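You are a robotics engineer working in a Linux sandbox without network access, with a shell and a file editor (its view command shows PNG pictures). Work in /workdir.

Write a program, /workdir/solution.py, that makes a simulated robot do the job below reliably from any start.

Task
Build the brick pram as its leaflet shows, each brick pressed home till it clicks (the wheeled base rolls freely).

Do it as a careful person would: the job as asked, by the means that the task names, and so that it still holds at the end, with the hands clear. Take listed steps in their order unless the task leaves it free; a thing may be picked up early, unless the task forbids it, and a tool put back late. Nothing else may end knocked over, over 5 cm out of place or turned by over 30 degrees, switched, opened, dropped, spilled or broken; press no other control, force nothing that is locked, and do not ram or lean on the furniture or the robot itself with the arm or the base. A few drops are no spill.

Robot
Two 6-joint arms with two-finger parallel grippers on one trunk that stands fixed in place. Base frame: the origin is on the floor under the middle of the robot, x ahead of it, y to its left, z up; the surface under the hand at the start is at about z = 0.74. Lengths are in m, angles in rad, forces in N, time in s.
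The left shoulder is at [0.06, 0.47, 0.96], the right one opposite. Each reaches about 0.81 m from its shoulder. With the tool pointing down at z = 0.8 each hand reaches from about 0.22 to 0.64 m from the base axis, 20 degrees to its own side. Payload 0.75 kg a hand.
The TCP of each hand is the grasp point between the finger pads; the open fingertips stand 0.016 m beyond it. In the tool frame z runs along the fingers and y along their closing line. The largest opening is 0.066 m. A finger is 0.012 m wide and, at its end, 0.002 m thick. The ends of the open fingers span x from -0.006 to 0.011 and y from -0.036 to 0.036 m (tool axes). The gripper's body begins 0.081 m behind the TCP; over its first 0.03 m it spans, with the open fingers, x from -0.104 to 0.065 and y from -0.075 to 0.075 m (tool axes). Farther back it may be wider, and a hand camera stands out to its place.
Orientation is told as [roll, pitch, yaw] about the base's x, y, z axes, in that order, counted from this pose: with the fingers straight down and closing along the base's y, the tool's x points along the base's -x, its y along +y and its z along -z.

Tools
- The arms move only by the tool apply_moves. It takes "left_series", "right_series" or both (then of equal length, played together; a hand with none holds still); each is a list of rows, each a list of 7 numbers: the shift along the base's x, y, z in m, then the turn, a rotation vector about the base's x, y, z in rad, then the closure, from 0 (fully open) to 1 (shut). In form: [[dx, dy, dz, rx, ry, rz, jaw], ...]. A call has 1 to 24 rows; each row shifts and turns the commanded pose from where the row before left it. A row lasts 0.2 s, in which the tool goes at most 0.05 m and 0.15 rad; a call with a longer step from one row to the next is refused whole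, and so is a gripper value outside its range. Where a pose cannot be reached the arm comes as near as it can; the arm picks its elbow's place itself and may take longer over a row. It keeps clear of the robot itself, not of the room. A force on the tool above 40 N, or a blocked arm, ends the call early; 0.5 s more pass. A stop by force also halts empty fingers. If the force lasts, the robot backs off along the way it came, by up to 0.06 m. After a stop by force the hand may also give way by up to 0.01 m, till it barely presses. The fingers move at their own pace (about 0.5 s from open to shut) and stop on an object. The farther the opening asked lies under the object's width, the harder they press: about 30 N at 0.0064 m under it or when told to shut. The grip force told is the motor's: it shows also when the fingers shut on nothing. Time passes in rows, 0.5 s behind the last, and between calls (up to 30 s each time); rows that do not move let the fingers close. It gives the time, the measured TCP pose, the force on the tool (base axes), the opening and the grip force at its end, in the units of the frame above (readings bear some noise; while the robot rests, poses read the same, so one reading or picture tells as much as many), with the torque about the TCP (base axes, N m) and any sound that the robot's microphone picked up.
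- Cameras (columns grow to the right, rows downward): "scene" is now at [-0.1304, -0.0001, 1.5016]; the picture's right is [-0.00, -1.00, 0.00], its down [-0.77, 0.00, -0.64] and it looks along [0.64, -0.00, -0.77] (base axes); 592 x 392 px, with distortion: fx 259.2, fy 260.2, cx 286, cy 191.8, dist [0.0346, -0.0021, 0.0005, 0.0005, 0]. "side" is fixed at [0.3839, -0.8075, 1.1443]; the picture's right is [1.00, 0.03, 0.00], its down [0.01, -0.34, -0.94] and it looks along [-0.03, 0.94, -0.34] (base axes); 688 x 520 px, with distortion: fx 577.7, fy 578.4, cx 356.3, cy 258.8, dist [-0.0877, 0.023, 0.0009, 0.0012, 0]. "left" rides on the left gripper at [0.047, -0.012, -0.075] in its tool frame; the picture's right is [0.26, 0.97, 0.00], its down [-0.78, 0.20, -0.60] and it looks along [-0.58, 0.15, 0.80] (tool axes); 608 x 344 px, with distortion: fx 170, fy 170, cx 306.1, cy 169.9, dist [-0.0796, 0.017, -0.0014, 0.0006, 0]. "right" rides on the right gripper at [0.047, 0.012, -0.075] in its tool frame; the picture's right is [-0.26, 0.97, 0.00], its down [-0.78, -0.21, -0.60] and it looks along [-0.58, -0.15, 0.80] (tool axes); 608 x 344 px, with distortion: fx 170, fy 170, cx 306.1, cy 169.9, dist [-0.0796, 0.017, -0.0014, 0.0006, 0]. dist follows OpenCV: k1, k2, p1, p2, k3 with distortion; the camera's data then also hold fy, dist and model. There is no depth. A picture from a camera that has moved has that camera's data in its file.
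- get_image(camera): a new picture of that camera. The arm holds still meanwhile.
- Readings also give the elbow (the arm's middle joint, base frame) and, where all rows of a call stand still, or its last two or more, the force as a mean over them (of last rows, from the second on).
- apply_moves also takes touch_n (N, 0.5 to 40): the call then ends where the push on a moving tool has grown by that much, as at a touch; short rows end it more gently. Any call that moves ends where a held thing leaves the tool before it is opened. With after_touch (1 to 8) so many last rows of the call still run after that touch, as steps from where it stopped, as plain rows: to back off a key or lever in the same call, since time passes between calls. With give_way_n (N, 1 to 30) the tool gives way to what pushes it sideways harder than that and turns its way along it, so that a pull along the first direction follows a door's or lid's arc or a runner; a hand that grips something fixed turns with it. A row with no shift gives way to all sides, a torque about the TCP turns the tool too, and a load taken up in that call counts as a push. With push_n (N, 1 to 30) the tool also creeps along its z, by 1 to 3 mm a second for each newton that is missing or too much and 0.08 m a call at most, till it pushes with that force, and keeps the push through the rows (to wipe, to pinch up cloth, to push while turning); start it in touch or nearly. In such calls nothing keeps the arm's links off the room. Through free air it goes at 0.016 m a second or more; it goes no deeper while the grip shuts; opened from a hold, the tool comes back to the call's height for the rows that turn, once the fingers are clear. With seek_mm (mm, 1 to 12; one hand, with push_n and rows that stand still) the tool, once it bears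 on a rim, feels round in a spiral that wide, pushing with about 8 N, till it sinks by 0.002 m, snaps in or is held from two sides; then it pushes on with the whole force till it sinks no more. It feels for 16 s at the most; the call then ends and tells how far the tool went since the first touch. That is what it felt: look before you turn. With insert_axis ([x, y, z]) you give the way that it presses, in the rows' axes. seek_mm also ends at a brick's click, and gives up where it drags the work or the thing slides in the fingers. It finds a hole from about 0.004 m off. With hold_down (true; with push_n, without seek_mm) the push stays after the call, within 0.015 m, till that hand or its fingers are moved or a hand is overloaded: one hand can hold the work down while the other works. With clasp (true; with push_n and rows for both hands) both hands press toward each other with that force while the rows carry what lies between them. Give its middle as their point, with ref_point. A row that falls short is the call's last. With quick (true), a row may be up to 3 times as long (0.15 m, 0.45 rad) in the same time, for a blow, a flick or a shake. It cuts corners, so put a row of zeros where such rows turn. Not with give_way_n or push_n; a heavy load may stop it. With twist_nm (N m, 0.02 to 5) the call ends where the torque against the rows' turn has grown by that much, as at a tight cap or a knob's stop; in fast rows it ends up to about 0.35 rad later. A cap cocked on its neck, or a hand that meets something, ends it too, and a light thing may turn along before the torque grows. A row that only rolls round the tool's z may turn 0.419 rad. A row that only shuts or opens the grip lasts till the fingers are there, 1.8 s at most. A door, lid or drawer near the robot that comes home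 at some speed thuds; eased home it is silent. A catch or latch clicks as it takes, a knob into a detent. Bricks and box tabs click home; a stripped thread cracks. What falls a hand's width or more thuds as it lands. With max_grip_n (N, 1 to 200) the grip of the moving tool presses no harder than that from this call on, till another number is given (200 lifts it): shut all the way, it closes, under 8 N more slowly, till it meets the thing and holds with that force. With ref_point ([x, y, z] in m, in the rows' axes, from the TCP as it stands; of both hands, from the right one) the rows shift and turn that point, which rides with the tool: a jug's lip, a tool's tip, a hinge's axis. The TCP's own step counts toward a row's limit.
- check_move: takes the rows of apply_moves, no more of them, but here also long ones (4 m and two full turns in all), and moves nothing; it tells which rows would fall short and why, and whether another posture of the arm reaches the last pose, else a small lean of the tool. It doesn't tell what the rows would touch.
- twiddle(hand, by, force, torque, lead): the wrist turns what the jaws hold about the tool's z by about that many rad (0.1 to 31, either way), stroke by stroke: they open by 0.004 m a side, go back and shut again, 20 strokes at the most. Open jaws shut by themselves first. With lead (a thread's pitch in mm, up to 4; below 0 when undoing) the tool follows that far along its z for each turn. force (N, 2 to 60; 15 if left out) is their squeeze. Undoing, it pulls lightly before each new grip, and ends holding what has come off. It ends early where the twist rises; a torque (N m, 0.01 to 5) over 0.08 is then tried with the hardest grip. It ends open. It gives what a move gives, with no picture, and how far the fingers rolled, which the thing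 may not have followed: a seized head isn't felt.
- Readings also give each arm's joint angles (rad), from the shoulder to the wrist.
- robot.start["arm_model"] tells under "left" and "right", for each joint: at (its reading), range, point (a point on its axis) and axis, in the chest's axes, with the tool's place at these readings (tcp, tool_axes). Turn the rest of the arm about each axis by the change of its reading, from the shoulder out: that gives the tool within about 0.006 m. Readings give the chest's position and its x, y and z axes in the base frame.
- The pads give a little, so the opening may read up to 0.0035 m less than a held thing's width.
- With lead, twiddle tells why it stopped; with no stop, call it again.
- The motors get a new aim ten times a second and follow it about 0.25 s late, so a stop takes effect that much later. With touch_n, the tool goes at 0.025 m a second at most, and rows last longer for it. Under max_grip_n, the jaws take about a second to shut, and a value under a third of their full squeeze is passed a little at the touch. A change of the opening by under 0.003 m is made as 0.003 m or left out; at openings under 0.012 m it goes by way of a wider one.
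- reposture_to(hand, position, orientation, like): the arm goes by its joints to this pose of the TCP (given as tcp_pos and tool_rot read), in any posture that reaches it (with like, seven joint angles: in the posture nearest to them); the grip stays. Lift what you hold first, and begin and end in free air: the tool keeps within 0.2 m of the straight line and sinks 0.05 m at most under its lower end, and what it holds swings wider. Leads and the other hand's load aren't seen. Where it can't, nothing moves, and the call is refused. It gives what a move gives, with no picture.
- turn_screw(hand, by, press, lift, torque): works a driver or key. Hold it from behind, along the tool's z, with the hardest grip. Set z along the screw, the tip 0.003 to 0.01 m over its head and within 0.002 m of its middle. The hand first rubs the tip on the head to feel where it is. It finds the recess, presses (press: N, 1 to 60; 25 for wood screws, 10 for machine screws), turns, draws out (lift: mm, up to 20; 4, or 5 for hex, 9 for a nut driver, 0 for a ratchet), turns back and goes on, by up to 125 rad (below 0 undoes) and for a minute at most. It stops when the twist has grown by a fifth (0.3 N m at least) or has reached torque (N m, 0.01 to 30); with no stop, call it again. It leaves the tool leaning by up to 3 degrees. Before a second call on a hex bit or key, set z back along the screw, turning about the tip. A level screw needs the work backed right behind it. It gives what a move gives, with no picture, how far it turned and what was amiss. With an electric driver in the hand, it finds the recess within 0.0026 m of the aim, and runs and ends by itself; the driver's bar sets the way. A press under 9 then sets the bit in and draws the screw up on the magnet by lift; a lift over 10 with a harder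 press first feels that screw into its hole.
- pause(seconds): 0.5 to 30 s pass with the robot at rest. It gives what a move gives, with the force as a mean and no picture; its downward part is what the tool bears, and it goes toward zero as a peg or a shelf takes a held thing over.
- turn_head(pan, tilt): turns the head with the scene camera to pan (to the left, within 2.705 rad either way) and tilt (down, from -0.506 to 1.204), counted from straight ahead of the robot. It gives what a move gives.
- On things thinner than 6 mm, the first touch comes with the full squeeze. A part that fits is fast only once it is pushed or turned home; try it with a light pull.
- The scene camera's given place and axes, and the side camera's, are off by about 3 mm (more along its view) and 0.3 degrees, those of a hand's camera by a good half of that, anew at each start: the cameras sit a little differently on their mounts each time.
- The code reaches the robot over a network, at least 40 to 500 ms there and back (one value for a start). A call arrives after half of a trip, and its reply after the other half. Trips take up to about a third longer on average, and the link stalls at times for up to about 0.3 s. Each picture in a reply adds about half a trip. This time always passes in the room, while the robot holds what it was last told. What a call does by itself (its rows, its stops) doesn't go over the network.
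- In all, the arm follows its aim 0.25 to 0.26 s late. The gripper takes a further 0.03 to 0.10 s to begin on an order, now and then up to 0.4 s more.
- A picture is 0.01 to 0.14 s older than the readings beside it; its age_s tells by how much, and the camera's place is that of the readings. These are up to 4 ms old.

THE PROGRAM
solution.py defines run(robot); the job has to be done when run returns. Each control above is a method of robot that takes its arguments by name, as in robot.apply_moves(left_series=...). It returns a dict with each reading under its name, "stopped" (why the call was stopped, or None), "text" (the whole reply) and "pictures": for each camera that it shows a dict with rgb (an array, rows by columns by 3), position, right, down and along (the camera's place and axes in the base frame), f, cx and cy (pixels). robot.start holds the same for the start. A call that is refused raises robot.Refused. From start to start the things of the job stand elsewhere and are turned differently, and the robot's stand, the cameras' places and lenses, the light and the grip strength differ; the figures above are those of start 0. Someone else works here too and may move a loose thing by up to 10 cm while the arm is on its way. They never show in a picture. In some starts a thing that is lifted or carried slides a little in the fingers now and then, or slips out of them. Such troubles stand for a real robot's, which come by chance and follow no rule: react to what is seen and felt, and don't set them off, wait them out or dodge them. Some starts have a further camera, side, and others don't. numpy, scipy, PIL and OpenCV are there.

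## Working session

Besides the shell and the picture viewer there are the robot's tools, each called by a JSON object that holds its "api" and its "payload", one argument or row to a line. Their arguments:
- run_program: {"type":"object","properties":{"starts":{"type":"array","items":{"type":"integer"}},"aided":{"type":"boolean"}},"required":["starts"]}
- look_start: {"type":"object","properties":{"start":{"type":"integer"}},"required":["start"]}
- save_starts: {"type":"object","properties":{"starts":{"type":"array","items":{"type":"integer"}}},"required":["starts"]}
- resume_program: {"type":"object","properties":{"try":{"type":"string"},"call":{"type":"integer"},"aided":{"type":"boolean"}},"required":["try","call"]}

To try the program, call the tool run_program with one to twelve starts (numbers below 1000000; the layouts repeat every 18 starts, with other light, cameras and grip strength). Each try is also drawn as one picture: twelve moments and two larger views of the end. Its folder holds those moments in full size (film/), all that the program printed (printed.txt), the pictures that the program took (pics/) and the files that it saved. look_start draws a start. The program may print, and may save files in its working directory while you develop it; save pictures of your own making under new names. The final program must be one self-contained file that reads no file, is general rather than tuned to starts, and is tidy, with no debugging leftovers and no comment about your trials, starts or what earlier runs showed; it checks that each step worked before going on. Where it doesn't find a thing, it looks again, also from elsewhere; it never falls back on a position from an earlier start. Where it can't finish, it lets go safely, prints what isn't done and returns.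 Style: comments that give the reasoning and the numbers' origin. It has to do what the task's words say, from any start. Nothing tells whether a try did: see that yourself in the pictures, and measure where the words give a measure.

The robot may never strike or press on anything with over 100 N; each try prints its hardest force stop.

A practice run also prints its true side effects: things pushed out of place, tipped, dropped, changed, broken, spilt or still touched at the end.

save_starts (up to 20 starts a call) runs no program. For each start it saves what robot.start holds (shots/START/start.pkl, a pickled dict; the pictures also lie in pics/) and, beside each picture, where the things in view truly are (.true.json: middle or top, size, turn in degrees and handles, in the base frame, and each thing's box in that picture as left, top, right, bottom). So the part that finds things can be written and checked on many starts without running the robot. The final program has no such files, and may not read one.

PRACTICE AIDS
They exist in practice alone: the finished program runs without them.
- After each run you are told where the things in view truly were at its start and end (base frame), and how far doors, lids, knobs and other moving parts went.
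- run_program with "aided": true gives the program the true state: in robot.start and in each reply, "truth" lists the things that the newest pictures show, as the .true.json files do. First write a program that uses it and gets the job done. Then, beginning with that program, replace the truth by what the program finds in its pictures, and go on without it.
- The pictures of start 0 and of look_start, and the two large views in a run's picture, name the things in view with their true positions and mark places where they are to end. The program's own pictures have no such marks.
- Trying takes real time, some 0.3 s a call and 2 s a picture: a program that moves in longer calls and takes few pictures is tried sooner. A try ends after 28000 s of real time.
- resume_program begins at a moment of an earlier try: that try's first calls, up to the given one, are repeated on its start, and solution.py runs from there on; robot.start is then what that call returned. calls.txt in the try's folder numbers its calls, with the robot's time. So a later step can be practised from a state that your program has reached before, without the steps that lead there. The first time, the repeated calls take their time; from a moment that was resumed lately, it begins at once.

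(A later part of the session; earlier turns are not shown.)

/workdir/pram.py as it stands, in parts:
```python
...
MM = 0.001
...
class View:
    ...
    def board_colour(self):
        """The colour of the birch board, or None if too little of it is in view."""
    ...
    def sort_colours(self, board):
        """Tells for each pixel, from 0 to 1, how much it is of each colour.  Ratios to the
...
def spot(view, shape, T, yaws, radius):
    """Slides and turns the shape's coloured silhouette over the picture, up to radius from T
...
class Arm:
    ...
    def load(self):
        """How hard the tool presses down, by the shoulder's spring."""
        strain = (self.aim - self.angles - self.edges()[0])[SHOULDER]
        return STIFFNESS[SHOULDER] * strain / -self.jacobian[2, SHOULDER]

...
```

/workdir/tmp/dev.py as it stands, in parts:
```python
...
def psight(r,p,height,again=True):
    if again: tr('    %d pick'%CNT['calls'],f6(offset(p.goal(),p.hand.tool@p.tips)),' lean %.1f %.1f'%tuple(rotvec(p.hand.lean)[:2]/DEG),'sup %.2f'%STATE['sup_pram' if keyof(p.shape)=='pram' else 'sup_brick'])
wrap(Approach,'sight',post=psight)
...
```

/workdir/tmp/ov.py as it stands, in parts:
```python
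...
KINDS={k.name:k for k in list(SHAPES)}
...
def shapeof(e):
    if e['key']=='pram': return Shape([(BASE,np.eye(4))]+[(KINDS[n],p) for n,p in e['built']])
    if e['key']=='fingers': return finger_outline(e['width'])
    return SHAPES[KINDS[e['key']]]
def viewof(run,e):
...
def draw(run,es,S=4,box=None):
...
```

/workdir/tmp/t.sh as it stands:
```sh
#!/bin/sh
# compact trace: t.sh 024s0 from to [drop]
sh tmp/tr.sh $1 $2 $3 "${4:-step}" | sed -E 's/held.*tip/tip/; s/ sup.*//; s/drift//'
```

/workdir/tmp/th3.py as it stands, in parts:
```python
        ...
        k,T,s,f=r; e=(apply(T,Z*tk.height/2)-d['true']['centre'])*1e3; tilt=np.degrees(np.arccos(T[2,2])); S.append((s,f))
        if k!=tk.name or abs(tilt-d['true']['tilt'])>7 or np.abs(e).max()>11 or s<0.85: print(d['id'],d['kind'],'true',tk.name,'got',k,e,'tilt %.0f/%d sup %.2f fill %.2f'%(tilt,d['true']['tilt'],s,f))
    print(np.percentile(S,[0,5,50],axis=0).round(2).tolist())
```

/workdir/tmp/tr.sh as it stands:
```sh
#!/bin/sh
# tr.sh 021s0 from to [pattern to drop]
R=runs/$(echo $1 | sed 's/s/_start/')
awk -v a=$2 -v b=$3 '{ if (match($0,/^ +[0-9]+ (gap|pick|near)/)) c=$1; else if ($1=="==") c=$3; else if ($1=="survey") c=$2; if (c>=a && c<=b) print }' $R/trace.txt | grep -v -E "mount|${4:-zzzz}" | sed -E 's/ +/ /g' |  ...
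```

```bash
cd /workdir
cat tmp/ov.py; for s in 2 7 9 11 13; do echo s$s; grep -E '^(==|>>)' runs/036_start$s/trace.txt | sed 's/real [0-9]*s://; s/camside//; s/stretch//' | grep -B1 Setback | grep -v '^--' | cut -c1-130; done
```

```text
"""overlay of logged locate results: ov.py RUN call [call...]"""
import sys,pickle,json,glob,cv2,numpy as np
sys.path.insert(0,'/workdir')
from pram import *
import pram
KINDS={k.name:k for k in list(SHAPES)}
def loadpic(run,call,cam):
    # pics are numbered by call (+offset)
    m=PICS(run)
    f=m[call]
    d=json.load(open(f[:-4]+'.json')) if glob.glob(f[:-4]+'.json') else json.load(open(run+'/pics/000_%s.json'%cam))
    d['rgb']=cv2.imread(f)[...,::-1].copy()
    return d
_P={}
def PICS(run):
    if run not in _P:
        F=[f for f in sorted(glob.glob(run+'/pics/*.png'),key=lambda f:int(f.split('/')[-1].split('_')[0])) if '/000_' not in f]
        C=[int(l.split()[0]) for l in open(run+'/calls.txt') if 'get_image' in l]
        _P[run]=dict(zip(C[len(C)-len(F):],F))
    return _P[run]
def shapeof(e):
    if e['key']=='pram': return Shape([(BASE,np.eye(4))]+[(KINDS[n],p) for n,p in e['built']])
    if e['key']=='fingers': return finger_outline(e['width'])
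    return SHAPES[KINDS[e['key']]]
def viewof(run,e):
    v=View(loadpic(run,e['call'],e['cam'])); v.pose=e['vpose']
    if e['key']!='fingers':
        for side in (-1,1):
            wedge=np.vstack([finger_section(e['width'],side,h) for h in (0,62*MM)])
            for c in (wedge,finger_knuckle(e['width'],side)): fill_hull(v.blind,v.project(e['tool'],c),1)
        v.blind=grown(v.blind,3)
    v.screens=[(shapeof(dict(e,key=k)),b,c) for k,b,c in e['screens']]
    return v
def draw(run,es,S=4,box=None):
    v=viewof(run,es[0]); im=cv2.resize(v.image[...,::-1].astype(np.uint8),None,fx=S,fy=S,interpolation=cv2.INTER_CUBIC); P=[]
    for e,col in zip(es,[(0,255,0),(0,0,255),(255,0,255),(0,255,255)]*9):
        if e['key']=='fingers': continue
        v=viewof(run,e); o=Outline(v,shapeof(e),e['T']); P.append(o.pixels)
        for p in o.pixels: cv2.circle(im,tuple(np.rint((p+0.5)*S-0.5).astype(int)),1,col,-1)
    P=np.vstack(P); c=(P.min(0)+P.max(0))/2; w,h=box or (240,200)
    M=np.float32([[1,0,-int((c[0]-w/2)*S)],[0,1,-int((c[1]-h/2)*S)]])
    im=cv2.warpAffine(im,M,(w*S,h*S)); cv2.putText(im,str(es[0]['call']),(5,25),0,0.8,(0,255,255),2)
    return im
if __name__=='__main__':
    run=sys.argv[1] if sys.argv[1]!='-' else sorted(glob.glob('runs/*'))[-1]
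    run=glob.glob(run if '/' in run else 'runs/%s*'%run)[0]
    LOG=pickle.load(open(run+'/log.pkl','rb'))[0]
    calls=list(map(int,sys.argv[2:])); S=4 if len(calls)<=2 else 3
    ims=[draw(run,[e for k,e in LOG if k=='loc' and e['call']==c],S) for c in calls]
    if len(ims)>1 and len(ims)%2: ims.append(ims[0]*0)
    cv2.imwrite('tmp/a.png',ims[0] if len(ims)==1 else np.vstack([np.hstack(ims[i:i+2]) for i in range(0,len(ims),2)]))
s2
== call 100  left blue 2x4 -> [-32.   0.   0.] tilt 20  [ 0.9 -0.1]  536
>> Setback at the blue 2x4 of step 2: the brick does not go onto its studs.
== call 403  left wheeled base -> None tilt 42  [0.7 0. ]  504
>> Setback at the blue 2x4 of step 2: the hand does not settle over it.
== call 1191  right red slope -> [-32.    0.   57.6] tilt 28  [ 0.9 -0.1]  536
>> Setback at the red slope of step 7: it is no longer where it was.
== call 1452  left yellow 1x4 -> [40.   0.  57.6] tilt 35  [-0.1 -0.8]  544
>> Setback at the yellow 1x4 of step 9: it is not where it was.
>> Setback at the yellow 1x4 of step 9: the next brick is not in view or out of reach.
== call 1462  left yellow 1x4 -> [40.   0.  57.6] tilt 35  [-0.1 -0.8]  544
>> Setback at the yellow 1x4 of step 9: it is not where it was.
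>> Setback at the yellow 1x4 of step 9: the next brick is not in view or out of reach.
s7
== call 929  right blue 1x4 -> [16.  24.  19.2] tilt 12  [0.1 1. ]  549
>> Setback at the blue 1x4 of step 4: the brick does not go onto its studs.
== call 1728  left yellow round -> [40.  24.  38.4] tilt 12  [ 0. -1.]  531
>> Setback at the yellow round of step 8: it is not where it was.
== call 1737  right yellow round -> [ 40.  -24.   38.4] tilt 12  [-0.  1.]  495
>> Setback at the yellow round of step 8: from close by it is a yellow round that lies otherwise.
== call 1746  right yellow round -> None tilt 40  [0.  0.8]  297
>> Setback at the yellow round of step 8: the next brick is not in view or out of reach.
== call 1774  left yellow round -> [40.  24.  38.4] tilt 12  [ 0. -1.]  531
>> Setback at the yellow round of step 8: the brick does not go onto its studs.
s9
== call 127  left blue 2x4 -> [-32.   0.   0.] tilt 35  [ 0.8 -0. ]  533
>> Setback at the blue 2x4 of step 2: it is not where it was.
== call 203  left blue 2x4 -> [32.  0.  0.] tilt 35  [ 0.8 -0. ]  567
>> Setback at the blue 2x4 of step 2: the brick does not go onto its studs.
== call 565  left blue 2x4 -> [32.  0.  0.] tilt 35  [0.8 0. ]  555
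>> Setback at the blue 2x4 of step 2: it is not where it was.
>> Setback at the blue 2x4 of step 2: the pram is not in view.
>> Setback at the blue 2x4 of step 2: the pram is not in view.
s11
== call 81  left blue 2x4 -> [-32.   0.   0.] tilt 28  [ 0.9 -0. ]  532
>> Setback at the blue 2x4 of step 2: it is not where it was.
== call 93  left blue 2x4 -> [-32.   0.   0.] tilt 35  [ 0.8 -0. ]  520
>> Setback at the blue 2x4 of step 2: the brick does not go onto its studs.
== call 593  right blue 2x4 -> [32.  0.  0.] tilt 35  [0.8 0. ]  569
>> Setback at the blue 2x4 of step 2: it is no longer where it was.
== call 615  right blue 2x4 -> [32.  0.  0.] tilt 28  [0.9 0. ]  578
>> Setback at the blue 2x4 of step 2: the brick does not go onto its studs.
== call 964  right blue 2x4 -> [32.  0.  0.] tilt 35  [0.8 0. ]  573
>> Setback at the blue 2x4 of step 2: the brick does not go onto its studs.
== call 1294  left wheeled base -> None tilt 42  [0.7 0. ]  532
>> Setback at the blue 2x4 of step 2: the left arm was stopped: stopped in row 1 (left hand): the held thing left the tool; the co
s13
== call 6  right wheeled base -> None tilt 20  [0.9 0. ]  455
>> Setback at the white 2x4 of step 2: it is no longer where it was.
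== call 117  right blue 2x4 -> [32.  0.  0.] tilt 20  [ 0.9 -0. ]  483
>> Setback at the blue 2x4 of step 2: the brick does not go onto its studs.
== call 674  left pink 2x2 plate -> [32.   0.  19.2] tilt 35  [ 0.8 -0. ]  572
>> Setback at the pink 2x2 plate of step 3: none of its sides is in view.
>> Setback at the pink 2x2 plate of step 3: the next brick is not in view or out of reach.
>> Setback at the pink 2x2 plate of step 3: the next brick is not in view or out of reach.
== call 793  left wheeled base -> [32.   0.  19.2] tilt 20  [-0.8  0.5]  375
>> Setback at the pink 2x2 plate of step 3: it is not where it was.
```

```bash
cd /workdir && grep -n -A14 '== call 1452' runs/036_start2/trace.txt | cut -c1-170; grep -n -A10 '== call 81 ' runs/036_start11/trace.txt | cut -c1-170; grep -A8 '== call 127 ' runs/036_start9/trace.txt | cut -c1-170; grep -A6 '== call 1728 ' runs/036_start7/trace.txt | cut -c1-170; cat tmp/show.py
```

```text
1204:== call 1452 real 3298s: left yellow 1x4 -> [40.   0.  57.6] tilt 35 camside [-0.1 -0.8] stretch 544
1205-    1453 near entry 12.6 level True  lean [ 1.914 -4.547  0.047] bias [-1.428 -2.246 -5.581]
1206->> Setback at the yellow 1x4 of step 9: it is not where it was.
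1207-  survey 1461 1/2 worst 4mm 4deg pram -0 1 -1deg; MISSED yellow 1x4 [0.368, 0.199, 0.761]
1208->> Setback at the yellow 1x4 of step 9: the next brick is not in view or out of reach.
1209-  survey 1462 2/2 worst 4mm 7deg pram -0 1 -1deg
1210-== call 1462 real 3312s: left yellow 1x4 -> [40.   0.  57.6] tilt 35 camside [-0.1 -0.8] stretch 544
1211-    1464 near entry 12.6 level True  lean [ 1.914 -4.547  0.047] bias [-1.428 -2.246 -5.581]
1212->> Setback at the yellow 1x4 of step 9: it is not where it was.
1213-  survey 1472 1/2 worst 4mm 1deg pram -0 1 -1deg; MISSED yellow 1x4 [0.368, 0.199, 0.761]
1214->> Setback at the yellow 1x4 of step 9: the next brick is not in view or out of reach.
1215->> Not fitted: yellow 1x4 of step 9, black 1x4 plate of step 10
52:== call 81 real 180s: left blue 2x4 -> [-32.   0.   0.] tilt 28 camside [ 0.9 -0. ] stretch 532
53-    84 near entry 12.6 level True  lean [0.861 1.146 0.003] bias [-0.792 -5.708 -1.861]
54-   mount left  -2.44  -0.78   2.92   0.02  -0.01  -0.00
55->> Setback at the blue 2x4 of step 2: it is not where it was.
56-  survey 93 13/13 worst 12mm 5deg pram 8 -6 1deg
57-== call 93 real 202s: left blue 2x4 -> [-32.   0.   0.] tilt 35 camside [ 0.8 -0. ] stretch 520
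58-    95 near entry 12.6 level True  lean [0.861 1.146 0.003] bias [-0.792 -5.708 -1.861]
59-   mount left  -2.42  -0.79   2.89   0.02  -0.01  -0.00
60-   mount left  -2.42  -0.80   2.89   0.02  -0.01  -0.01
61-    98 pick   1.04   0.12  23.85  -0.05  -0.56   0.09  lean 1.0 2.4 sup 0.97
62-   mount left  -2.41  -0.80   2.85   0.02  -0.00  -0.01
== call 127 real 234s: left blue 2x4 -> [-32.   0.   0.] tilt 35 camside [ 0.8 -0. ] stretch 533
    130 near entry 12.6 level True  lean [0.132 0.721 0.003] bias [-2.321  0.71  -0.111]
>> Setback at the blue 2x4 of step 2: it is not where it was.
  survey 139 13/13 worst 9mm 13deg pram -2 -1 0deg
== call 139 real 254s: right blue 2x4 -> [-32.   0.   0.] tilt 28 camside [0.9 0. ] stretch 540
    141 near entry 12.6 level False  lean [0. 0. 0.] bias [0. 0. 0.]
   mount right   0.36  -0.55  -0.02  -0.00  -0.02  -0.01
   mount right   0.37  -0.57   0.01   0.01  -0.02  -0.03
    144 pick   1.39  -1.90  21.14   0.56  -0.10  -0.40  lean 0.0 0.0 sup 1.00
== call 1728 real 3806s: left yellow round -> [40.  24.  38.4] tilt 12 camside [ 0. -1.] stretch 531
    1729 near entry 12.6 level True  lean [ 0.913 -4.715  0.03 ] bias [ -5.49  -11.838   1.963]
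>> Setback at the yellow round of step 8: it is not where it was.
  survey 1737 3/4 worst 9mm 2deg pram -2 4 0deg; MISSED blue 1x4 [0.286, -0.392, 0.761]; MISSED yellow round [0.273, 0.269, 0.761]
== call 1737 real 3820s: right yellow round -> [ 40.  -24.   38.4] tilt 12 camside [-0.  1.] stretch 495
    1738 near entry 12.6 level True  lean [ 0.235 -2.729  0.01 ] bias [-4.238 17.131  0.355]
>> Setback at the yellow round of step 8: from close by it is a yellow round that lies otherwise.
"""show.py RUN:call RUN:call ... -> sheet of raw pictures"""
import sys; sys.path.insert(0,'/workdir/tmp')
from ov import *
ims=[]
for a in sys.argv[1:]:
    r,c=a.split(':'); run=glob.glob('runs/%s'%r.replace('s','_start'))[0]; m=PICS(run); c=min(m,key=lambda k:abs(k-int(c)))
    im=cv2.resize(cv2.imread(m[c]),(760,430)); cv2.putText(im,'%s:%d'%(r,c),(5,20),0,0.6,(0,255,255),2); ims.append(im)
if len(ims)%2: ims.append(ims[0]*0)
cv2.imwrite('tmp/a.png',np.vstack([np.hstack(ims[i:i+2]) for i in range(0,len(ims),2)]))
```

```bash
cd /workdir && rm -f tmp/a.png && python3 tmp/show.py 036s2:1454 036s11:85 036s9:131 036s7:1730
```

```text
(no output)
```

View /workdir/tmp/a.png

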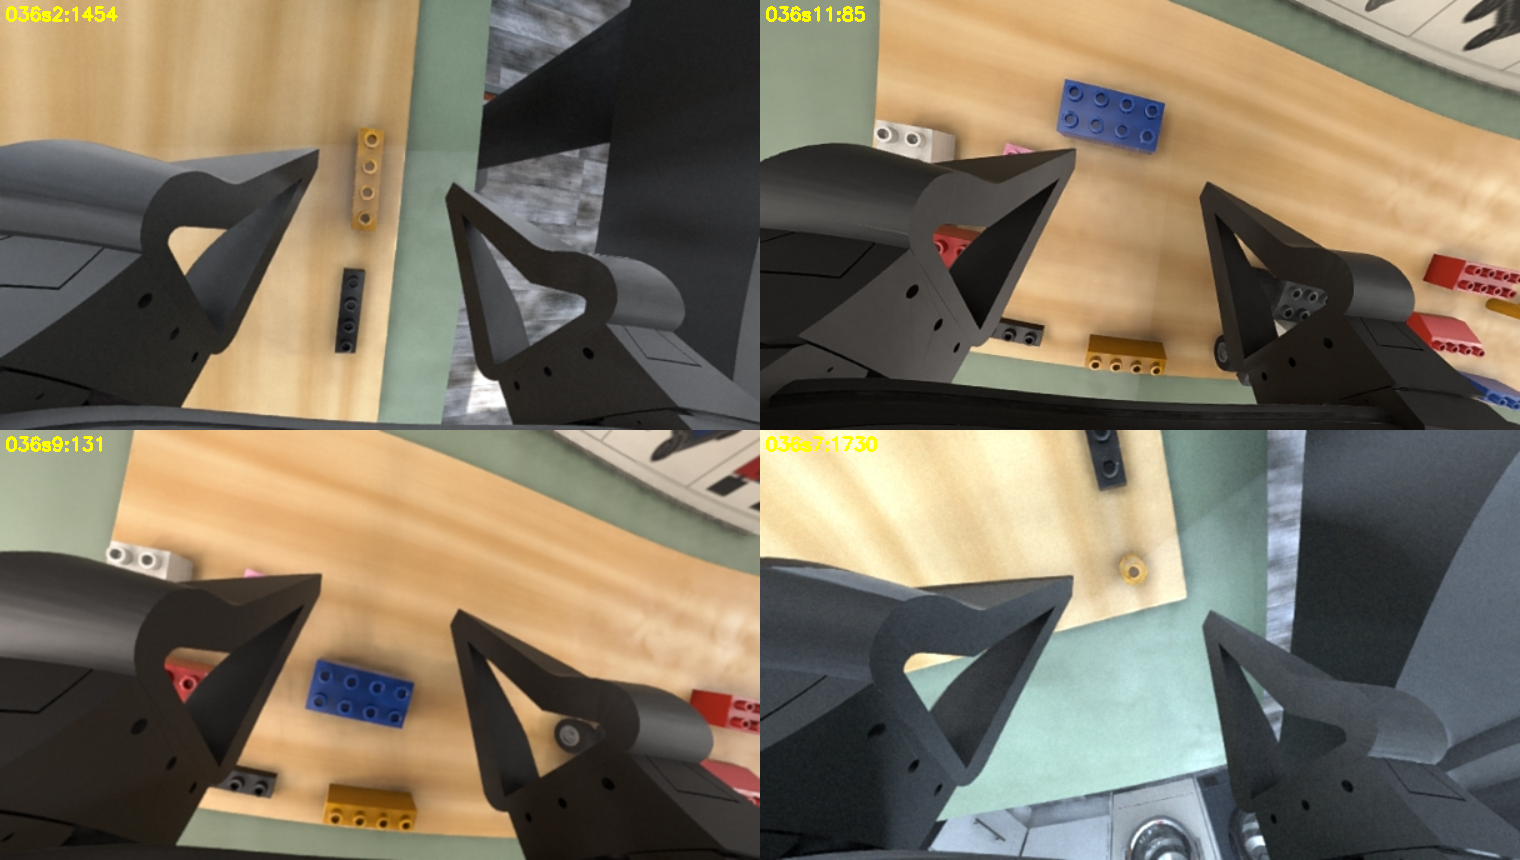

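```bash
cd /workdir && cat > tmp/tid.py <<'E'
import sys; sys.path.insert(0,'/workdir/tmp')
from ov import *
np.set_printoptions(precision=2,suppress=True,linewidth=200)
ims=[]
for a in sys.argv[1:]:
    r,c=a.split(':'); run='runs/'+r.replace('s','_start'); LOG=pickle.load(open(run+'/log.pkl','rb'))[0]; c=int(c)
    es=[e for k,e in LOG if k=='loc' and e['call']==c and e['key']!='fingers']; lk=[e for k,e in LOG if k=='look' and e['call']==c][0]
    v=viewof(run,es[-1]); bc=v.board_colour(); v.sort_colours(bc)
    print(a,'board',bc)
    for e in es:
        sh=shapeof(e); print('  ',e['key'],'sup %.2f'%e['sup'],'fill %.2f'%spot(v,sh,e['T'],[0],MM).fill,e['guess'][:3,3]*1e3,e['T'][:3,3]*1e3,'up %.2f'%e['T'][2,2])
    k=KINDS[es[-1]['key']]
    print('   truth',[(t['name'],np.array(t['centre'])*1e3) for t in lk['truth'] if k.colour in t['name']])
    ims.append(np.hstack([v.image[...,::-1],np.dstack([v.colours[k.colour]*255]*3)]))
cv2.imwrite('tmp/a.png',np.vstack(ims))
E
rm -f tmp/a.png; python3 tmp/tid.py 036s2:1454 036s11:85 036s9:131 036s7:1730
```

```text
036s2:1454 board [197.44 166.21 120.42]
   yellow 1x4 sup 0.89 fill -0.54 [368.23 200.6  749.  ] [374.34 195.5  751.25] up 1.00
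   truth [('yellow round brick', array([455.,  22., 831.])), ('yellow round brick', array([452., -26., 831.])), ('yellow one-by-four brick', array([368., 199., 761.]))]
036s11:85 board [208.94 169.44 120.2 ]
   blue 2x4 sup 0.03 fill -1.10 [548.84 159.93 749.  ] [558.88 156.97 750.09] up 1.00
   truth [('blue two-by-four brick', array([ 537., -336.,  761.])), ('blue two-by-four brick', array([594., 192., 761.])), ('blue one-by-four brick', array([ 420., -298.,  761.])), ('blue one-by-four brick', array([ 419., -202.,  761.]))]
036s9:131 board [222.16 176.43 123.33]
   blue 2x4 sup 0.00 fill -1.00 [543.65 211.77 749.  ] [536.78 223.22 749.76] up 1.00
   truth [('blue two-by-four brick', array([ 519., -333.,  761.])), ('blue two-by-four brick', array([495., 218., 761.])), ('blue one-by-four brick', array([ 561., -222.,  761.])), ('blue one-by-four brick', array([ 419., -152.,  761.]))]
036s7:1730 board [244.38 219.95 171.83]
   yellow round sup 0.34 fill -1.01 [272.09 272.17 749.  ] [280.39 275.78 750.02] up 1.00
   truth [('yellow round brick', array([273., 269., 761.])), ('yellow round brick', array([ 266., -486.,  748.])), ('yellow one-by-four brick', array([269.,  92., 761.]))][ WARN:0@0.576] global loadsave.cpp:1063 imwrite_ Unsupported depth image for selected encoder is fallbacked to CV_8U.
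```

```bash
cd /workdir && f(){ grep -A$3 "== call $2 " runs/036_start$1/trace.txt | grep -v mount | cut -c1-150; echo; }; f 2 1191 9; f 11 593 14; f 13 6 10; f 2 403 12; f 11 1294 45 | grep -v step; f 7 1746 40 | grep -v step
```

```text
== call 1191 real 2729s: right red slope -> [-32.    0.   57.6] tilt 28 camside [ 0.9 -0.1] stretch 536
    1192 near entry 12.6 level True  lean [-0.667  0.796  0.004] bias [-1.223  3.63  -0.923]
>> Setback at the red slope of step 7: it is no longer where it was.
  survey 1202 5/5 worst 5mm 4deg pram 1 4 -0deg
== call 1202 real 2746s: right red slope -> [-32.    0.   57.6] tilt 12 camside [ 1.  -0.1] stretch 568
    1203 near entry 12.6 level True  lean [2.431 0.366 0.023] bias [-6.229  8.518  0.91 ]
    1206 pick   0.37   0.08  20.51   0.05  -0.07  -0.01  lean 1.8 0.5 sup 0.82
       step      .        8.3/ 13.1      .           .      -16.7/-10.1      .     
       step      .       -4.2/ -0.5      .           .       -4.7/ -5.8      .     
       step      .           .           .           .        7.3/  8.7      .     

== call 593 real 1157s: right blue 2x4 -> [32.  0.  0.] tilt 35 camside [0.8 0. ] stretch 569
    594 near entry 12.6 level True  lean [2.336 1.639 0.   ] bias [  9.018 -13.957  -3.159]
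    597 pick   1.62   0.01  22.00  -0.03  -0.21   0.20  lean 3.6 1.5 sup 1.00
       step      .       18.0/ 17.6  -8.6/ -8.4 -132.0/ -0.2      .      133.9/ -1.2
    599 pick   2.26  -0.04  16.25  -0.23   0.45   0.20  lean 3.6 1.5 sup 1.00
       sink 7.2
    601 pick   0.77  -0.04   9.16  -0.28   0.92   0.06  lean 3.6 1.5 sup 0.95
>> Setback at the blue 2x4 of step 2: it is no longer where it was.
     !! 609 apply_moves ["right hand out of reach, approached as far as the arm can: row 3 (row 3: the arm can't take that pose from this posture; sho
     !! 612 apply_moves ['right hand out of reach, approached as far as the arm can: row 3 (row 3: joint 4 at its end (1 is at the shoulder); short by
     !! 613 apply_moves ['right hand out of reach, approached as far as the arm can: row 2 (row 2: joint 4 at its end (1 is at the shoulder); short by
  survey 615 12/12 worst 12mm 10deg pram 8 -4 2deg
== call 615 real 1268s: right blue 2x4 -> [32.  0.  0.] tilt 28 camside [0.9 0. ] stretch 578

== call 6 real 8s: right wheeled base -> None tilt 20 camside [0.9 0. ] stretch 455
    8 near entry 10.0 level True  lean [0. 0. 0.] bias [0. 0. 0.]
    11 pick   0.16  -0.12  17.97  -0.11   0.22   0.14  lean 0.9 0.2 sup 0.96
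       step      .       11.1/ 11.9      .       -5.5/ -8.9 -16.3/-22.5   8.4/ 15.2
       step      .           .           .        3.5/  5.0   9.1/ 12.3  -6.4/ -5.2
       step      .           .           .       -3.3/ -0.0  -3.9/ -4.5      .     
    15 pick   0.73   1.17  12.84   0.22   0.14   0.03  lean 0.9 0.2 sup 0.95
       sink 6.3

== call 403 real 770s: left wheeled base -> None tilt 42 camside [0.7 0. ] stretch 504
    405 near entry 10.0 level True  lean [ 1.747 -4.51   0.045] bias [ -0.283 -10.305   0.58 ]
    408 pick   0.10  -1.96  24.61  -0.86  -0.01  -0.42  lean 2.2 -3.7 sup 0.93
    410 pick   0.43  -2.25  24.96  -0.85  -0.07  -0.38  lean 2.2 -3.7 sup 0.93
    412 pick   0.34  -2.25  24.17  -0.81  -0.09  -0.33  lean 2.2 -3.7 sup 0.94
    414 pick   0.35  -2.40  24.23  -0.84  -0.14  -0.35  lean 2.2 -3.7 sup 0.93
    416 pick   0.42  -2.55  24.24  -0.84  -0.12  -0.36  lean 2.2 -3.7 sup 0.94
>> Setback at the blue 2x4 of step 2: the hand does not settle over it.
  survey 424 13/13 worst 8mm 11deg pram 0 -0 -1deg
== call 424 real 796s: right wheeled base -> None tilt 36 camside [0.8 0. ] stretch 520
    426 near entry 10.0 level True  lean [0. 0. 0.] bias [0. 0. 0.]

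== call 1294 real 2560s: left wheeled base -> None tilt 42 camside [0.7 0. ] stretch 532
    1296 near entry 10.0 level True  lean [ 0.823 -0.416  0.016] bias [11.198  0.246 -0.183]
    1299 pick   0.12   1.09  17.73   0.19   0.10   0.16  lean 0.8 -0.1 sup 0.97
    1302 pick  -0.57  -1.24  12.56   0.11  -0.22  -0.16  lean 0.8 -0.1 sup 0.97
       sink 6.1
    1304 pick  -0.44  -1.74  11.97   0.21  -0.36  -0.50  lean 0.8 -0.1 sup 0.97
    1306 pick   0.63   1.15  13.19   0.23   0.15   0.04  lean 0.8 -0.1 sup 0.96
    1308 pick  -0.30  -1.16  12.70  -0.13   0.50  -0.45  lean 0.8 -0.1 sup 0.97
       sink 6.2
    1310 pick  -0.03  -2.53  12.01   0.07   0.11  -1.10  lean 0.8 -0.1 sup 0.97
    1312 pick   0.46  -0.24  13.98   0.24  -0.07  -0.04  lean 0.8 -0.1 sup 0.97
    1314 pick  -0.27  -1.03  13.44   0.11   0.15  -0.22  lean 0.8 -0.1 sup 0.97
       sink 6.9
    1316 pick  -1.59   1.02   4.61   0.81   0.70  -0.21  lean 0.8 -0.1 sup 0.96
    1318 pick   0.53   0.38  -0.03   0.11   0.00  -0.15  lean 0.8 -0.1 sup 0.95
     !! 1321 apply_moves ['stopped in row 1 (left hand): the held thing left the tool; the commanded pose is now the measured one']

== call 1746 real 3833s: right yellow round -> None tilt 40 camside [0.  0.8] stretch 297
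    1747 near entry 12.1 level True  lean [ 0.235 -2.729  0.01 ] bias [-4.238 17.131  0.355]
    1750 pick  -0.79  -4.76  18.44  -0.37   1.00   1.41  lean -2.2 -2.7 sup 0.80
    1752 pick   1.52   1.17  19.24   0.11   0.02  -0.30  lean -2.2 -2.7 sup 0.75
    1755 pick  -2.53  -3.64   0.06  -0.60  -0.47   0.20  lean -2.2 -2.7 sup 0.56
    1761 pick  -0.19   0.20   0.34   0.35   0.98   0.54  lean -2.2 -2.7 sup 0.61
  survey 1773 2/4 worst 6mm 2deg pram -2 4 0deg; MISSED blue 1x4 [0.285, -0.391, 0.761]; MISSED yellow round [0.273, 0.269, 0.761]; MISSED yellow roun
  survey 1774 3/4 worst 6mm 2deg pram -2 4 0deg; MISSED blue 1x4 [0.285, -0.391, 0.761]; MISSED yellow round [0.311, -0.394, 0.757]
== call 1774 real 3891s: left yellow round -> [40.  24.  38.4] tilt 12 camside [ 0. -1.] stretch 531
    1775 near entry 12.6 level True  lean [ 0.913 -4.715  0.03 ] bias [ -5.49  -11.838   1.963]
    1778 pick   0.07   0.99  19.65  -0.65   0.24  -0.32  lean 1.9 -3.5 sup 0.80
    1781 pick  -0.43  -1.05  -1.04  -1.01   0.49  -0.15  lean 1.9 -3.5 sup 0.78
    1786 gap   -0.32  -6.58  63.62  -1.30  -1.27  -4.01 load  1.4  held  -0.68   0.01   0.87  -0.79   1.59  -0.00  tip 0.0 0.0  T 749/0 883/1 sup 1.00
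    1788 gap   -2.55   3.39  11.98   0.47   0.24  -0.33 load  1.0  held  -0.61  -0.07   0.86  -0.95   1.25   0.00  tip -0.0 -0.0  T 749/0 832/2 sup 1.
    1791 gap    1.58  -0.99  20.68  -0.94  -0.64   0.06 load -18.9  held  -0.64  -0.02   0.84  -0.78   1.44  -0.00  tip 0.0 0.0  T 749/0 841/1 sup 1.0
    1793 gap    0.81   0.32   9.20   0.26  -0.24  -0.39 load  0.2  held  -0.60  -0.01   0.90  -0.75   1.26   0.00  tip 0.0 -0.0  T 749/0 829/2 sup 1.0
    1796 gap    0.57   1.87   7.71   0.86  -0.16   0.17 load -10.8  held  -0.63  -0.03   0.91  -0.76   1.24   0.00  tip 0.0 -0.0  T 749/0 827/2 sup 1.
    line_up -> True
       sink 5.2
       urge 1 3.0
       urge 1 3.0
       urge 1 3.0
       urge 1 3.0
       urge 1 3.0
       urge 1 3.0
       urge 1 3.0
       urge 1 3.0
    1806 gap   -2.14   6.65 -11.04   3.03   0.29   0.32 load  1.2  held  -0.43   0.07   0.86  -0.53   0.75   0.00  tip 0.0 0.3  T 749/0 808/4 sup 0.99
    slide -> False
       urge 1 -4.0
       urge 1 -4.0
```

```bash
cd /workdir && rm -f tmp/a.png && python3 tmp/show.py 036s2:416 036s11:1318 036s2:1195 036s13:24; grep -A70 "== call 6 " runs/036_start13/trace.txt | grep -v -E 'mount|step' | sed -n 6,16p | cut -c1-120; python3 - <<'E'
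import pickle,numpy as np
np.set_printoptions(precision=2,suppress=True,linewidth=200)
for s,c in ((2,416),(11,1318),(11,599)):
    L=pickle.load(open('runs/036_start%d/log.pkl'%s,'rb'))[0]
    e=[e for k,e in L if k=='look' and e['call']==c][0]; print(s,c,e['angles'],(e['aim']-e['angles'])*1e3,e['read'][:3,3],[(t['name'][:9],t['centre']) for t in e['truth'] if 'base' in t['name']])
E
```

```text
    17 pick   0.71   1.28  11.44   0.20   0.08   0.11  lean 0.9 0.2 sup 0.96
    19 pick  -0.53  -0.89  11.79  -0.36   0.11  -0.07  lean 0.9 0.2 sup 0.93
    25 pick   0.11   0.21  12.18   0.02  -0.38  -0.10  lean 0.9 0.2 sup 0.94
    27 pick   2.23   1.25  13.36   0.15  -0.98   0.24  lean 0.9 0.2 sup 0.96
       sink 6.9
  survey 37 14/14 worst 9mm 3deg pram 1 -7 0deg
== call 37 real 55s: right wheeled base -> None tilt 30 camside [0.9 0. ] stretch 449
    39 near entry 10.0 level True  lean [0.929 0.226 0.   ] bias [-1.02  -7.505 -2.942]
    42 pick  -0.74  -0.65  18.85  -0.06   0.06   0.01  lean 0.7 0.4 sup 0.95
    44 pick   0.13   1.24  13.27   0.16  -0.24   0.46  lean 0.7 0.4 sup 0.95
       sink 6.8
2 416 [ 0.96  0.99  0.92 -0.66  0.86 -1.87] [  3.66  -2.96 -18.63  -9.52   6.61   8.38] [ 0.51 -0.01  0.82] [('dark grey', [0.512, -0.022, 0.767])]
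11 1318 [ 1.01  1.01  0.97 -0.8   0.88 -1.71] [-2.34 -4.94  2.08 -6.76 -4.47  5.09] [ 0.49 -0.01  0.8 ] [('dark grey', [0.501, -0.007, 0.767])]
11 599 [0.28 0.49 2.03 0.87 0.01 2.13] [  -0.03   -2.05  -14.47 -134.87    0.39  137.89] [ 0.52 -0.34  0.79] [('dark grey', [0.464, -0.002, 0.767])]
```

View /workdir/tmp/a.png

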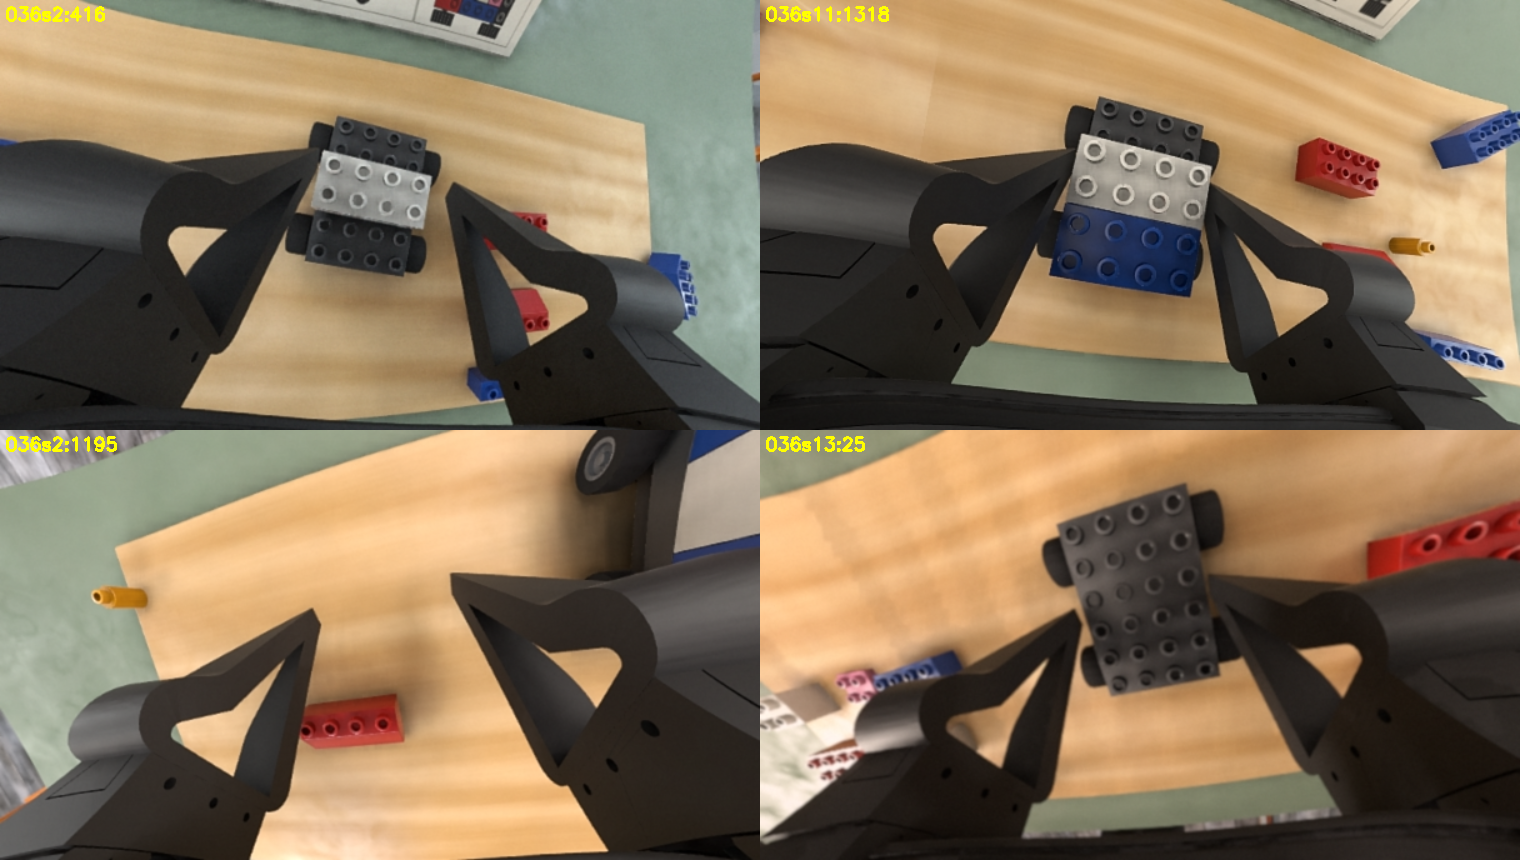

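```bash
cd /workdir && python3 - <<'E'
import pickle,numpy as np
np.set_printoptions(precision=0,suppress=True,linewidth=200)
for s in (2,11,16):
    L=pickle.load(open('runs/036_start%d/log.pkl'%s,'rb'))[0]
    starts=[int(l.split()[2]) for l in open('runs/036_start%d/trace.txt'%s) if l.startswith('==')]+[9999]
    print('start',s)
    for a,b in zip(starts,starts[1:]):
        S=[e for k,e in L if k=='step' and a<=e['call']<b]
        if len(S)<22: continue
        # residual edge = learnt + (want-got), per joint and direction
        out=[]
        for d in (0,1):
            for j in range(6):
                v=[(e['learnt'][d,j]+e['want'][j]-e['got'][j])*1e3 for e in S if (e['want'][j]>0.003 if d==0 else e['want'][j]<-0.003) and abs(e['got'][j])>0.001]
                out.append('%3.0f'%np.median(v) if len(v)>1 else '  .')
        print('%5d %s n%3d up'%(a,S[0]['side'][0],len(S)),' '.join(out[:6]),' dn',' '.join(out[6:]))
E
```

```text
start 2
  100 l n212 up   .  -9  22  -3 -11   0  dn   1 -14   .  -2  -9   3
  457 r n 36 up   1   1   .  -3  -2   2  dn  -0   .  -4  -1   3  -0
  565 l n 59 up   1  -1   .  -5  -2   0  dn   .  -0   3  -4   1   2
  983 l n 77 up   4  -1   .  -6  -3   5  dn   .  -3   .  -5  -1   5
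 1363 l n 24 up   .  -4   .   2   .  -1  dn   .  -4   .   .  -1  -2
start 11
   93 l n173 up   .  -3   .  -3  -3  -1  dn   1  -3   2  -2   2   1
  371 l n112 up   .   2   .  -4  -5  -2  dn  -1   .  -6  -2  -3  -2
  615 r n203 up   . -12  25  -8 -12   7  dn   . -15   .  -6 -12   8
  964 r n171 up   3  -6  15 -10  -4   6  dn   . -11  -3  -7  -2  11
start 16
   46 l n 58 up   .  -0   .   2  -5  -1  dn   .   3   .   3  -4   1
  172 l n 39 up   2  -1   .  -5   3  -3  dn   .   .   .   1   4   1
  607 r n106 up  -1   0   4   0   2  -0  dn  -0  -3  -6  -1   2  -0
  859 r n106 up   .   3   .   1  -5  -4  dn  -2  -3  -1  -1   2  -1
 1256 r n 30 up   .  -4   .   5  -7  -2  dn   .  -5   .   7   1  -3
 1330 l n159 up   4  -0   6  -1  -2  -1  dn   .   6   .  -1  -2   2
 1623 l n 62 up   .   1  15  -1  -6   0  dn   .   2   .   0  -6   2
 1756 l n 87 up   .  -4   .  -2  -2  -1  dn  -2  -2   .  -0  -2   3
```

```bash
cd /workdir && python3 - <<'E'
import pickle,numpy as np
for s,a,b in ((2,100,400),(16,1330,1620)):
    L=pickle.load(open('runs/036_start%d/log.pkl'%s,'rb'))[0]
    G={e['call']:e for k,e in L if k=='gap'}
    out=[];last=None
    for k,e in L:
        if k=='look' and a<e['call']<b and e['call'] in G:
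            t=[t for t in e['truth'] if 'base' in t['name']]
            if not t: continue
            x=t[0]['centre'][0]*1e3; g=G[e['call']]
            if last is None or abs(x-last)>1.5: out.append('%d:x%.0f(z%.0f,N%.0f)'%(e['call'],x,g['gap'][2]*1e3,g['load']))
            last=x
    print(s,' '.join(out))
E
python3 tmp/att.py 036s2 100 400 | cut -c1-200; sh tmp/t.sh 036s2 135 175 | cut -c1-75 | head -50
```

```text
2 120:x417(z40,N-2) 142:x420(z9,N-10) 148:x422(z9,N-23) 154:x425(z8,N-23) 160:x427(z8,N-10) 178:x431(z8,N-0) 184:x433(z8,N-10) 199:x437(z9,N1) 211:x441(z9,N1) 216:x443(z7,N-1) 237:x449(z9,N-0) 243:x451(z9,N-11) 249:x453(z10,N-22) 255:x455(z10,N1) 261:x457(z9,N0) 267:x460(z10,N0) 273:x463(z9,N-0) 283:x466(z9,N1) 292:x470(z10,N-22) 298:x472(z12,N-10) 304:x474(z8,N-2) 310:x476(z10,N-1) 316:x480(z10,N-20) 322:x482(z9,N1) 328:x485(z9,N-3) 334:x487(z12,N-9) 340:x490(z8,N-24) 346:x492(z10,N-2) 352:x494(z9,N-3) 358:x497(z8,N-3) 364:x500(z18,N-10) 370:x504(z18,N-11) 376:x509(z11,N-11) 382:x512(z19,N-11)
16 1347:x384(z46,N1) 1458:x381(z5,N2) 1503:x352(z-3,N0) 1507:x379(z4,N-17) 1510:x382(z4,N-19) 1512:x378(z10,N-18)
-- runs/036_start2
== 100 left blue 2x4 -> [-32. 0. 0.] tilt 20  [ 0.9 -0.1]  536
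 step 2: the brick does not go onto its studs.
 136 gap -0.24 1.28 7.11 0.48 0.26 0.53 load -10.8 tip 0.0 -0.0
 142 gap 0.34 -0.58 9.50 0.48 0.01 0.25 load -10.1 tip -0.0 0.0
 line_up -> False
 148 gap -0.27 -1.52 9.32 0.35 0.09 0.30 load -23.3 tip -0.0 -0.0
 154 gap -0.80 -1.69 8.26 0.35 -0.26 0.24 load -22.8 tip 0.0 -0.0
 160 gap -0.77 0.61 8.40 0.53 0.28 0.22 load -10.3 tip -0.0 0.0
 166 gap -0.05 -0.29 6.87 0.75 0.12 0.56 load -2.2 tip -0.0 -0.0
 line_up -> False
 172 gap -0.04 -0.24 8.55 0.81 -0.05 0.32 load -10.0 tip 0.0 0.0
```

```bash
cd /workdir && cat > tmp/tslide.py <<'E'
import sys,glob,pickle,numpy as np
sys.path.insert(0,'/workdir')
rows=[];land=[]
for R in sorted(sum([glob.glob('runs/%s_*'%a) for a in sys.argv[1:]],[])):
    mode=None;seq=[];hov=None
    for l in open(R+'/trace.txt'):
        w=l.split()
        if not w: continue
        if w[0]=='==': side=w[5]; name=l.split(': ')[1].split('tilt')[0]; mode='line'; cam=l.split('camside')[1].split('stretch')[0]; cl='Y' if abs(float(cam.replace('[',' ').split()[0]))>0.5 else 'X'
        if len(w)>2 and w[1]=='gap':
            g=np.array([float(x) for x in w[2:8]]+[float(w[9])])
            if mode=='line': hov=g
            elif mode=='slide': seq.append(g)
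        if w[0]=='line_up' and w[2]=='True': mode='slide'; seq=[]
        if w[0]=='slide':
            mode='x'
            if abs(seq[0][2]-4.3)<1.6 and abs(seq[0][0])<3: land.append((side,cl,name,hov,seq[0]))
            if w[2]=='False' and len(seq)>2 and abs(seq[-1][1]-seq[0][1])>1.5: rows.append((side,cl,seq[-1][1]-seq[0][1],seq[-1][0]-seq[0][0]))
        if w[0]=='lift' and w[2]=='True': mode='line'
for side in('left','right'):
  for cl in 'XY':
    for sg in(-1,1):
        v=np.array([(r[2],r[3]) for r in rows if r[0]==side and r[1]==cl and r[2]*sg>0])
        if len(v): print('slide',side,cl,'n',len(v),'dy %.1f dx %.2f +-%.2f'%(v[:,0].mean(),v[:,1].mean(),v[:,1].std()))
    v=np.array([np.r_[b-a] for s,c,n,a,b in land if s==side and c==cl])
    print('land',side,cl,len(v),'mean',v.mean(0).round(2)[:6],'sd',v.std(0).round(2)[:6])
E
python3 tmp/tslide.py 035 036
```

```text
slide left X n 6 dy -2.3 dx 0.09 +-0.06
land left X 27 mean [-0.14 -0.06 -3.43  0.05  0.11  0.01] sd [0.48 0.65 0.91 0.14 0.24 0.14]
slide left Y n 6 dy -2.5 dx -0.03 +-0.25
land left Y 30 mean [-0.1   0.61 -3.36  0.15  0.02 -0.04] sd [0.6  0.54 1.17 0.26 0.5  0.42]
land right X 10 mean [-0.52 -0.65 -3.45 -0.38  0.18  0.05] sd [0.6  0.42 0.75 0.32 0.31 0.21]
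slide right Y n 11 dy -3.2 dx 0.26 +-0.28
land right Y 38 mean [-0.27 -0.59 -3.78 -0.38 -0.06  0.11] sd [0.87 0.8  0.74 0.22 0.73 0.21]
```

```bash
cd /workdir && grep -H -E "left the tool|slipped out" runs/0[23]*/trace.txt | sed 's/the commanded pose.*//; s/runs.//; s/.trace.txt//' | cut -c1-130 | head -30; cat runs/0[23]*/trace.txt | grep -c '^== '; grep -A50 '== call 1294' runs/036_start11/trace.txt | tail -22 | cut -c1-110 | grep -v step; sed -n 1318,1323p runs/036_start11/calls.txt
```

```text
036_start11:     !! 1321 apply_moves ['stopped in row 1 (left hand): the held thing left the tool; 
036_start11:>> Setback at the blue 2x4 of step 2: the left arm was stopped: stopped in row 1 (left hand): the held thing left the 
208
== call 1294 real 2560s: left wheeled base -> None tilt 42 camside [0.7 0. ] stretch 532
    1296 near entry 10.0 level True  lean [ 0.823 -0.416  0.016] bias [11.198  0.246 -0.183]
    1299 pick   0.12   1.09  17.73   0.19   0.10   0.16  lean 0.8 -0.1 sup 0.97
    1302 pick  -0.57  -1.24  12.56   0.11  -0.22  -0.16  lean 0.8 -0.1 sup 0.97
       sink 6.1
    1304 pick  -0.44  -1.74  11.97   0.21  -0.36  -0.50  lean 0.8 -0.1 sup 0.97
    1306 pick   0.63   1.15  13.19   0.23   0.15   0.04  lean 0.8 -0.1 sup 0.96
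    1308 pick  -0.30  -1.16  12.70  -0.13   0.50  -0.45  lean 0.8 -0.1 sup 0.97
       sink 6.2
    1310 pick  -0.03  -2.53  12.01   0.07   0.11  -1.10  lean 0.8 -0.1 sup 0.97
    1312 pick   0.46  -0.24  13.98   0.24  -0.07  -0.04  lean 0.8 -0.1 sup 0.97
    1314 pick  -0.27  -1.03  13.44   0.11   0.15  -0.22  lean 0.8 -0.1 sup 0.97
       sink 6.9
    1316 pick  -1.59   1.02   4.61   0.81   0.70  -0.21  lean 0.8 -0.1 sup 0.96
    1318 pick   0.53   0.38  -0.03   0.11   0.00  -0.15  lean 0.8 -0.1 sup 0.95
     !! 1321 apply_moves ['stopped in row 1 (left hand): the held thing left the tool; the commanded pose is n
1318 1335.8 s get_image
1319 1337.6 s apply_moves
1320 1339.0 s apply_moves
1321 1339.9 s apply_moves
1322 1340.9 s apply_moves
1323 1342.7 s apply_moves
```

```bash
cd /workdir && rm -f tmp/a.png && python3 - <<'E'
import sys; sys.path.insert(0,'tmp')
from ov import *
run='runs/036_start7'; LOG=pickle.load(open(run+'/log.pkl','rb'))[0]
ims=[]
for c in (1748,1752,1761):
    es=[e for k,e in LOG if k=='loc' and e['call']==c and e['key']!='fingers']
    ims.append(draw(run,es[-1:],4,(110,100)))
cv2.imwrite('tmp/a.png',np.hstack(ims))
for k,e in LOG:
    if k=='look' and e['call'] in(1739,1748,1761): print(e['call'],[{a:b for a,b in t.items() if a in('centre','tilt','turn','up')} for t in e['truth'] if 'round' in t['name']])
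E
sed -n 1761,1773p runs/036_start7/calls.txt | tr '\n' ';'; grep -A32 '== call 1746' runs/036_start7/trace.txt | grep -E '!!|step' | cut -c1-100; grep -E "round" runs/036_start7/printed.txt | tail -3 | cut -c1-200
```

```text
1739 [{'centre': [0.273, 0.269, 0.761], 'tilt': 0}, {'centre': [0.266, -0.486, 0.748], 'tilt': 90}]
1748 [{'centre': [0.273, 0.269, 0.761], 'tilt': 0}, {'centre': [0.266, -0.486, 0.748], 'tilt': 90}]
1761 [{'centre': [0.273, 0.269, 0.761], 'tilt': 0}, {'centre': [0.266, -0.486, 0.748], 'tilt': 90}]
1761 1918.0 s get_image;1762 1919.8 s apply_moves;1763 1921.2 s apply_moves;1764 1925.7 s apply_moves;1765 1927.2 s apply_moves;1766 1928.8 s apply_moves;1767 1929.7 s apply_moves;1768 1931.3 s apply_moves;1769 1932.3 s apply_moves;1770 1934.2 s apply_moves;1771 1938.9 s apply_moves;1772 1939.8 s reposture_to;1773 1939.9 s get_image;       step  12.1/  4.2      .           .      -19.6/ -9.8   3.9/  2.2  21.9/ 15.0
       step      .           .       11.7/  2.6   6.1/  4.5  -4.6/ -1.3  -6.3/ -3.3
       step  13.1/  6.2      .           .      -16.6/-10.1      .       14.0/ 10.0
       step  -4.6/ -8.8      .       14.9/  8.6  12.9/ 16.3  -5.6/ -6.5 -13.5/-19.6
       step  12.0/ 10.0      .           .      -16.7/-19.5   3.7/  5.3  18.8/ 22.3
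>> Setback at the yellow round of step 8: the next brick is not in view or out of reach.
       step      .           .      -14.2/ -7.6      .           .        7.2/  6.9
       step      .       -7.2/-13.6      .        2.8/ -0.7  -2.0/-10.8      .     
       step      .        1.9/  2.5      .       -3.8/-12.2   4.7/  4.6   6.0/  5.1
       step      .           .           .        7.3/  3.8      .        3.6/ 10.9
1773 Setback at the yellow round of step 8: the next brick is not in view or out of reach.
2106 Setback at the yellow round of step 8: the brick does not go onto its studs.
2118 Not fitted: yellow round of step 8, yellow round of step 8, yellow 1x4 of step 9, black 1x4 plate of step 10
```

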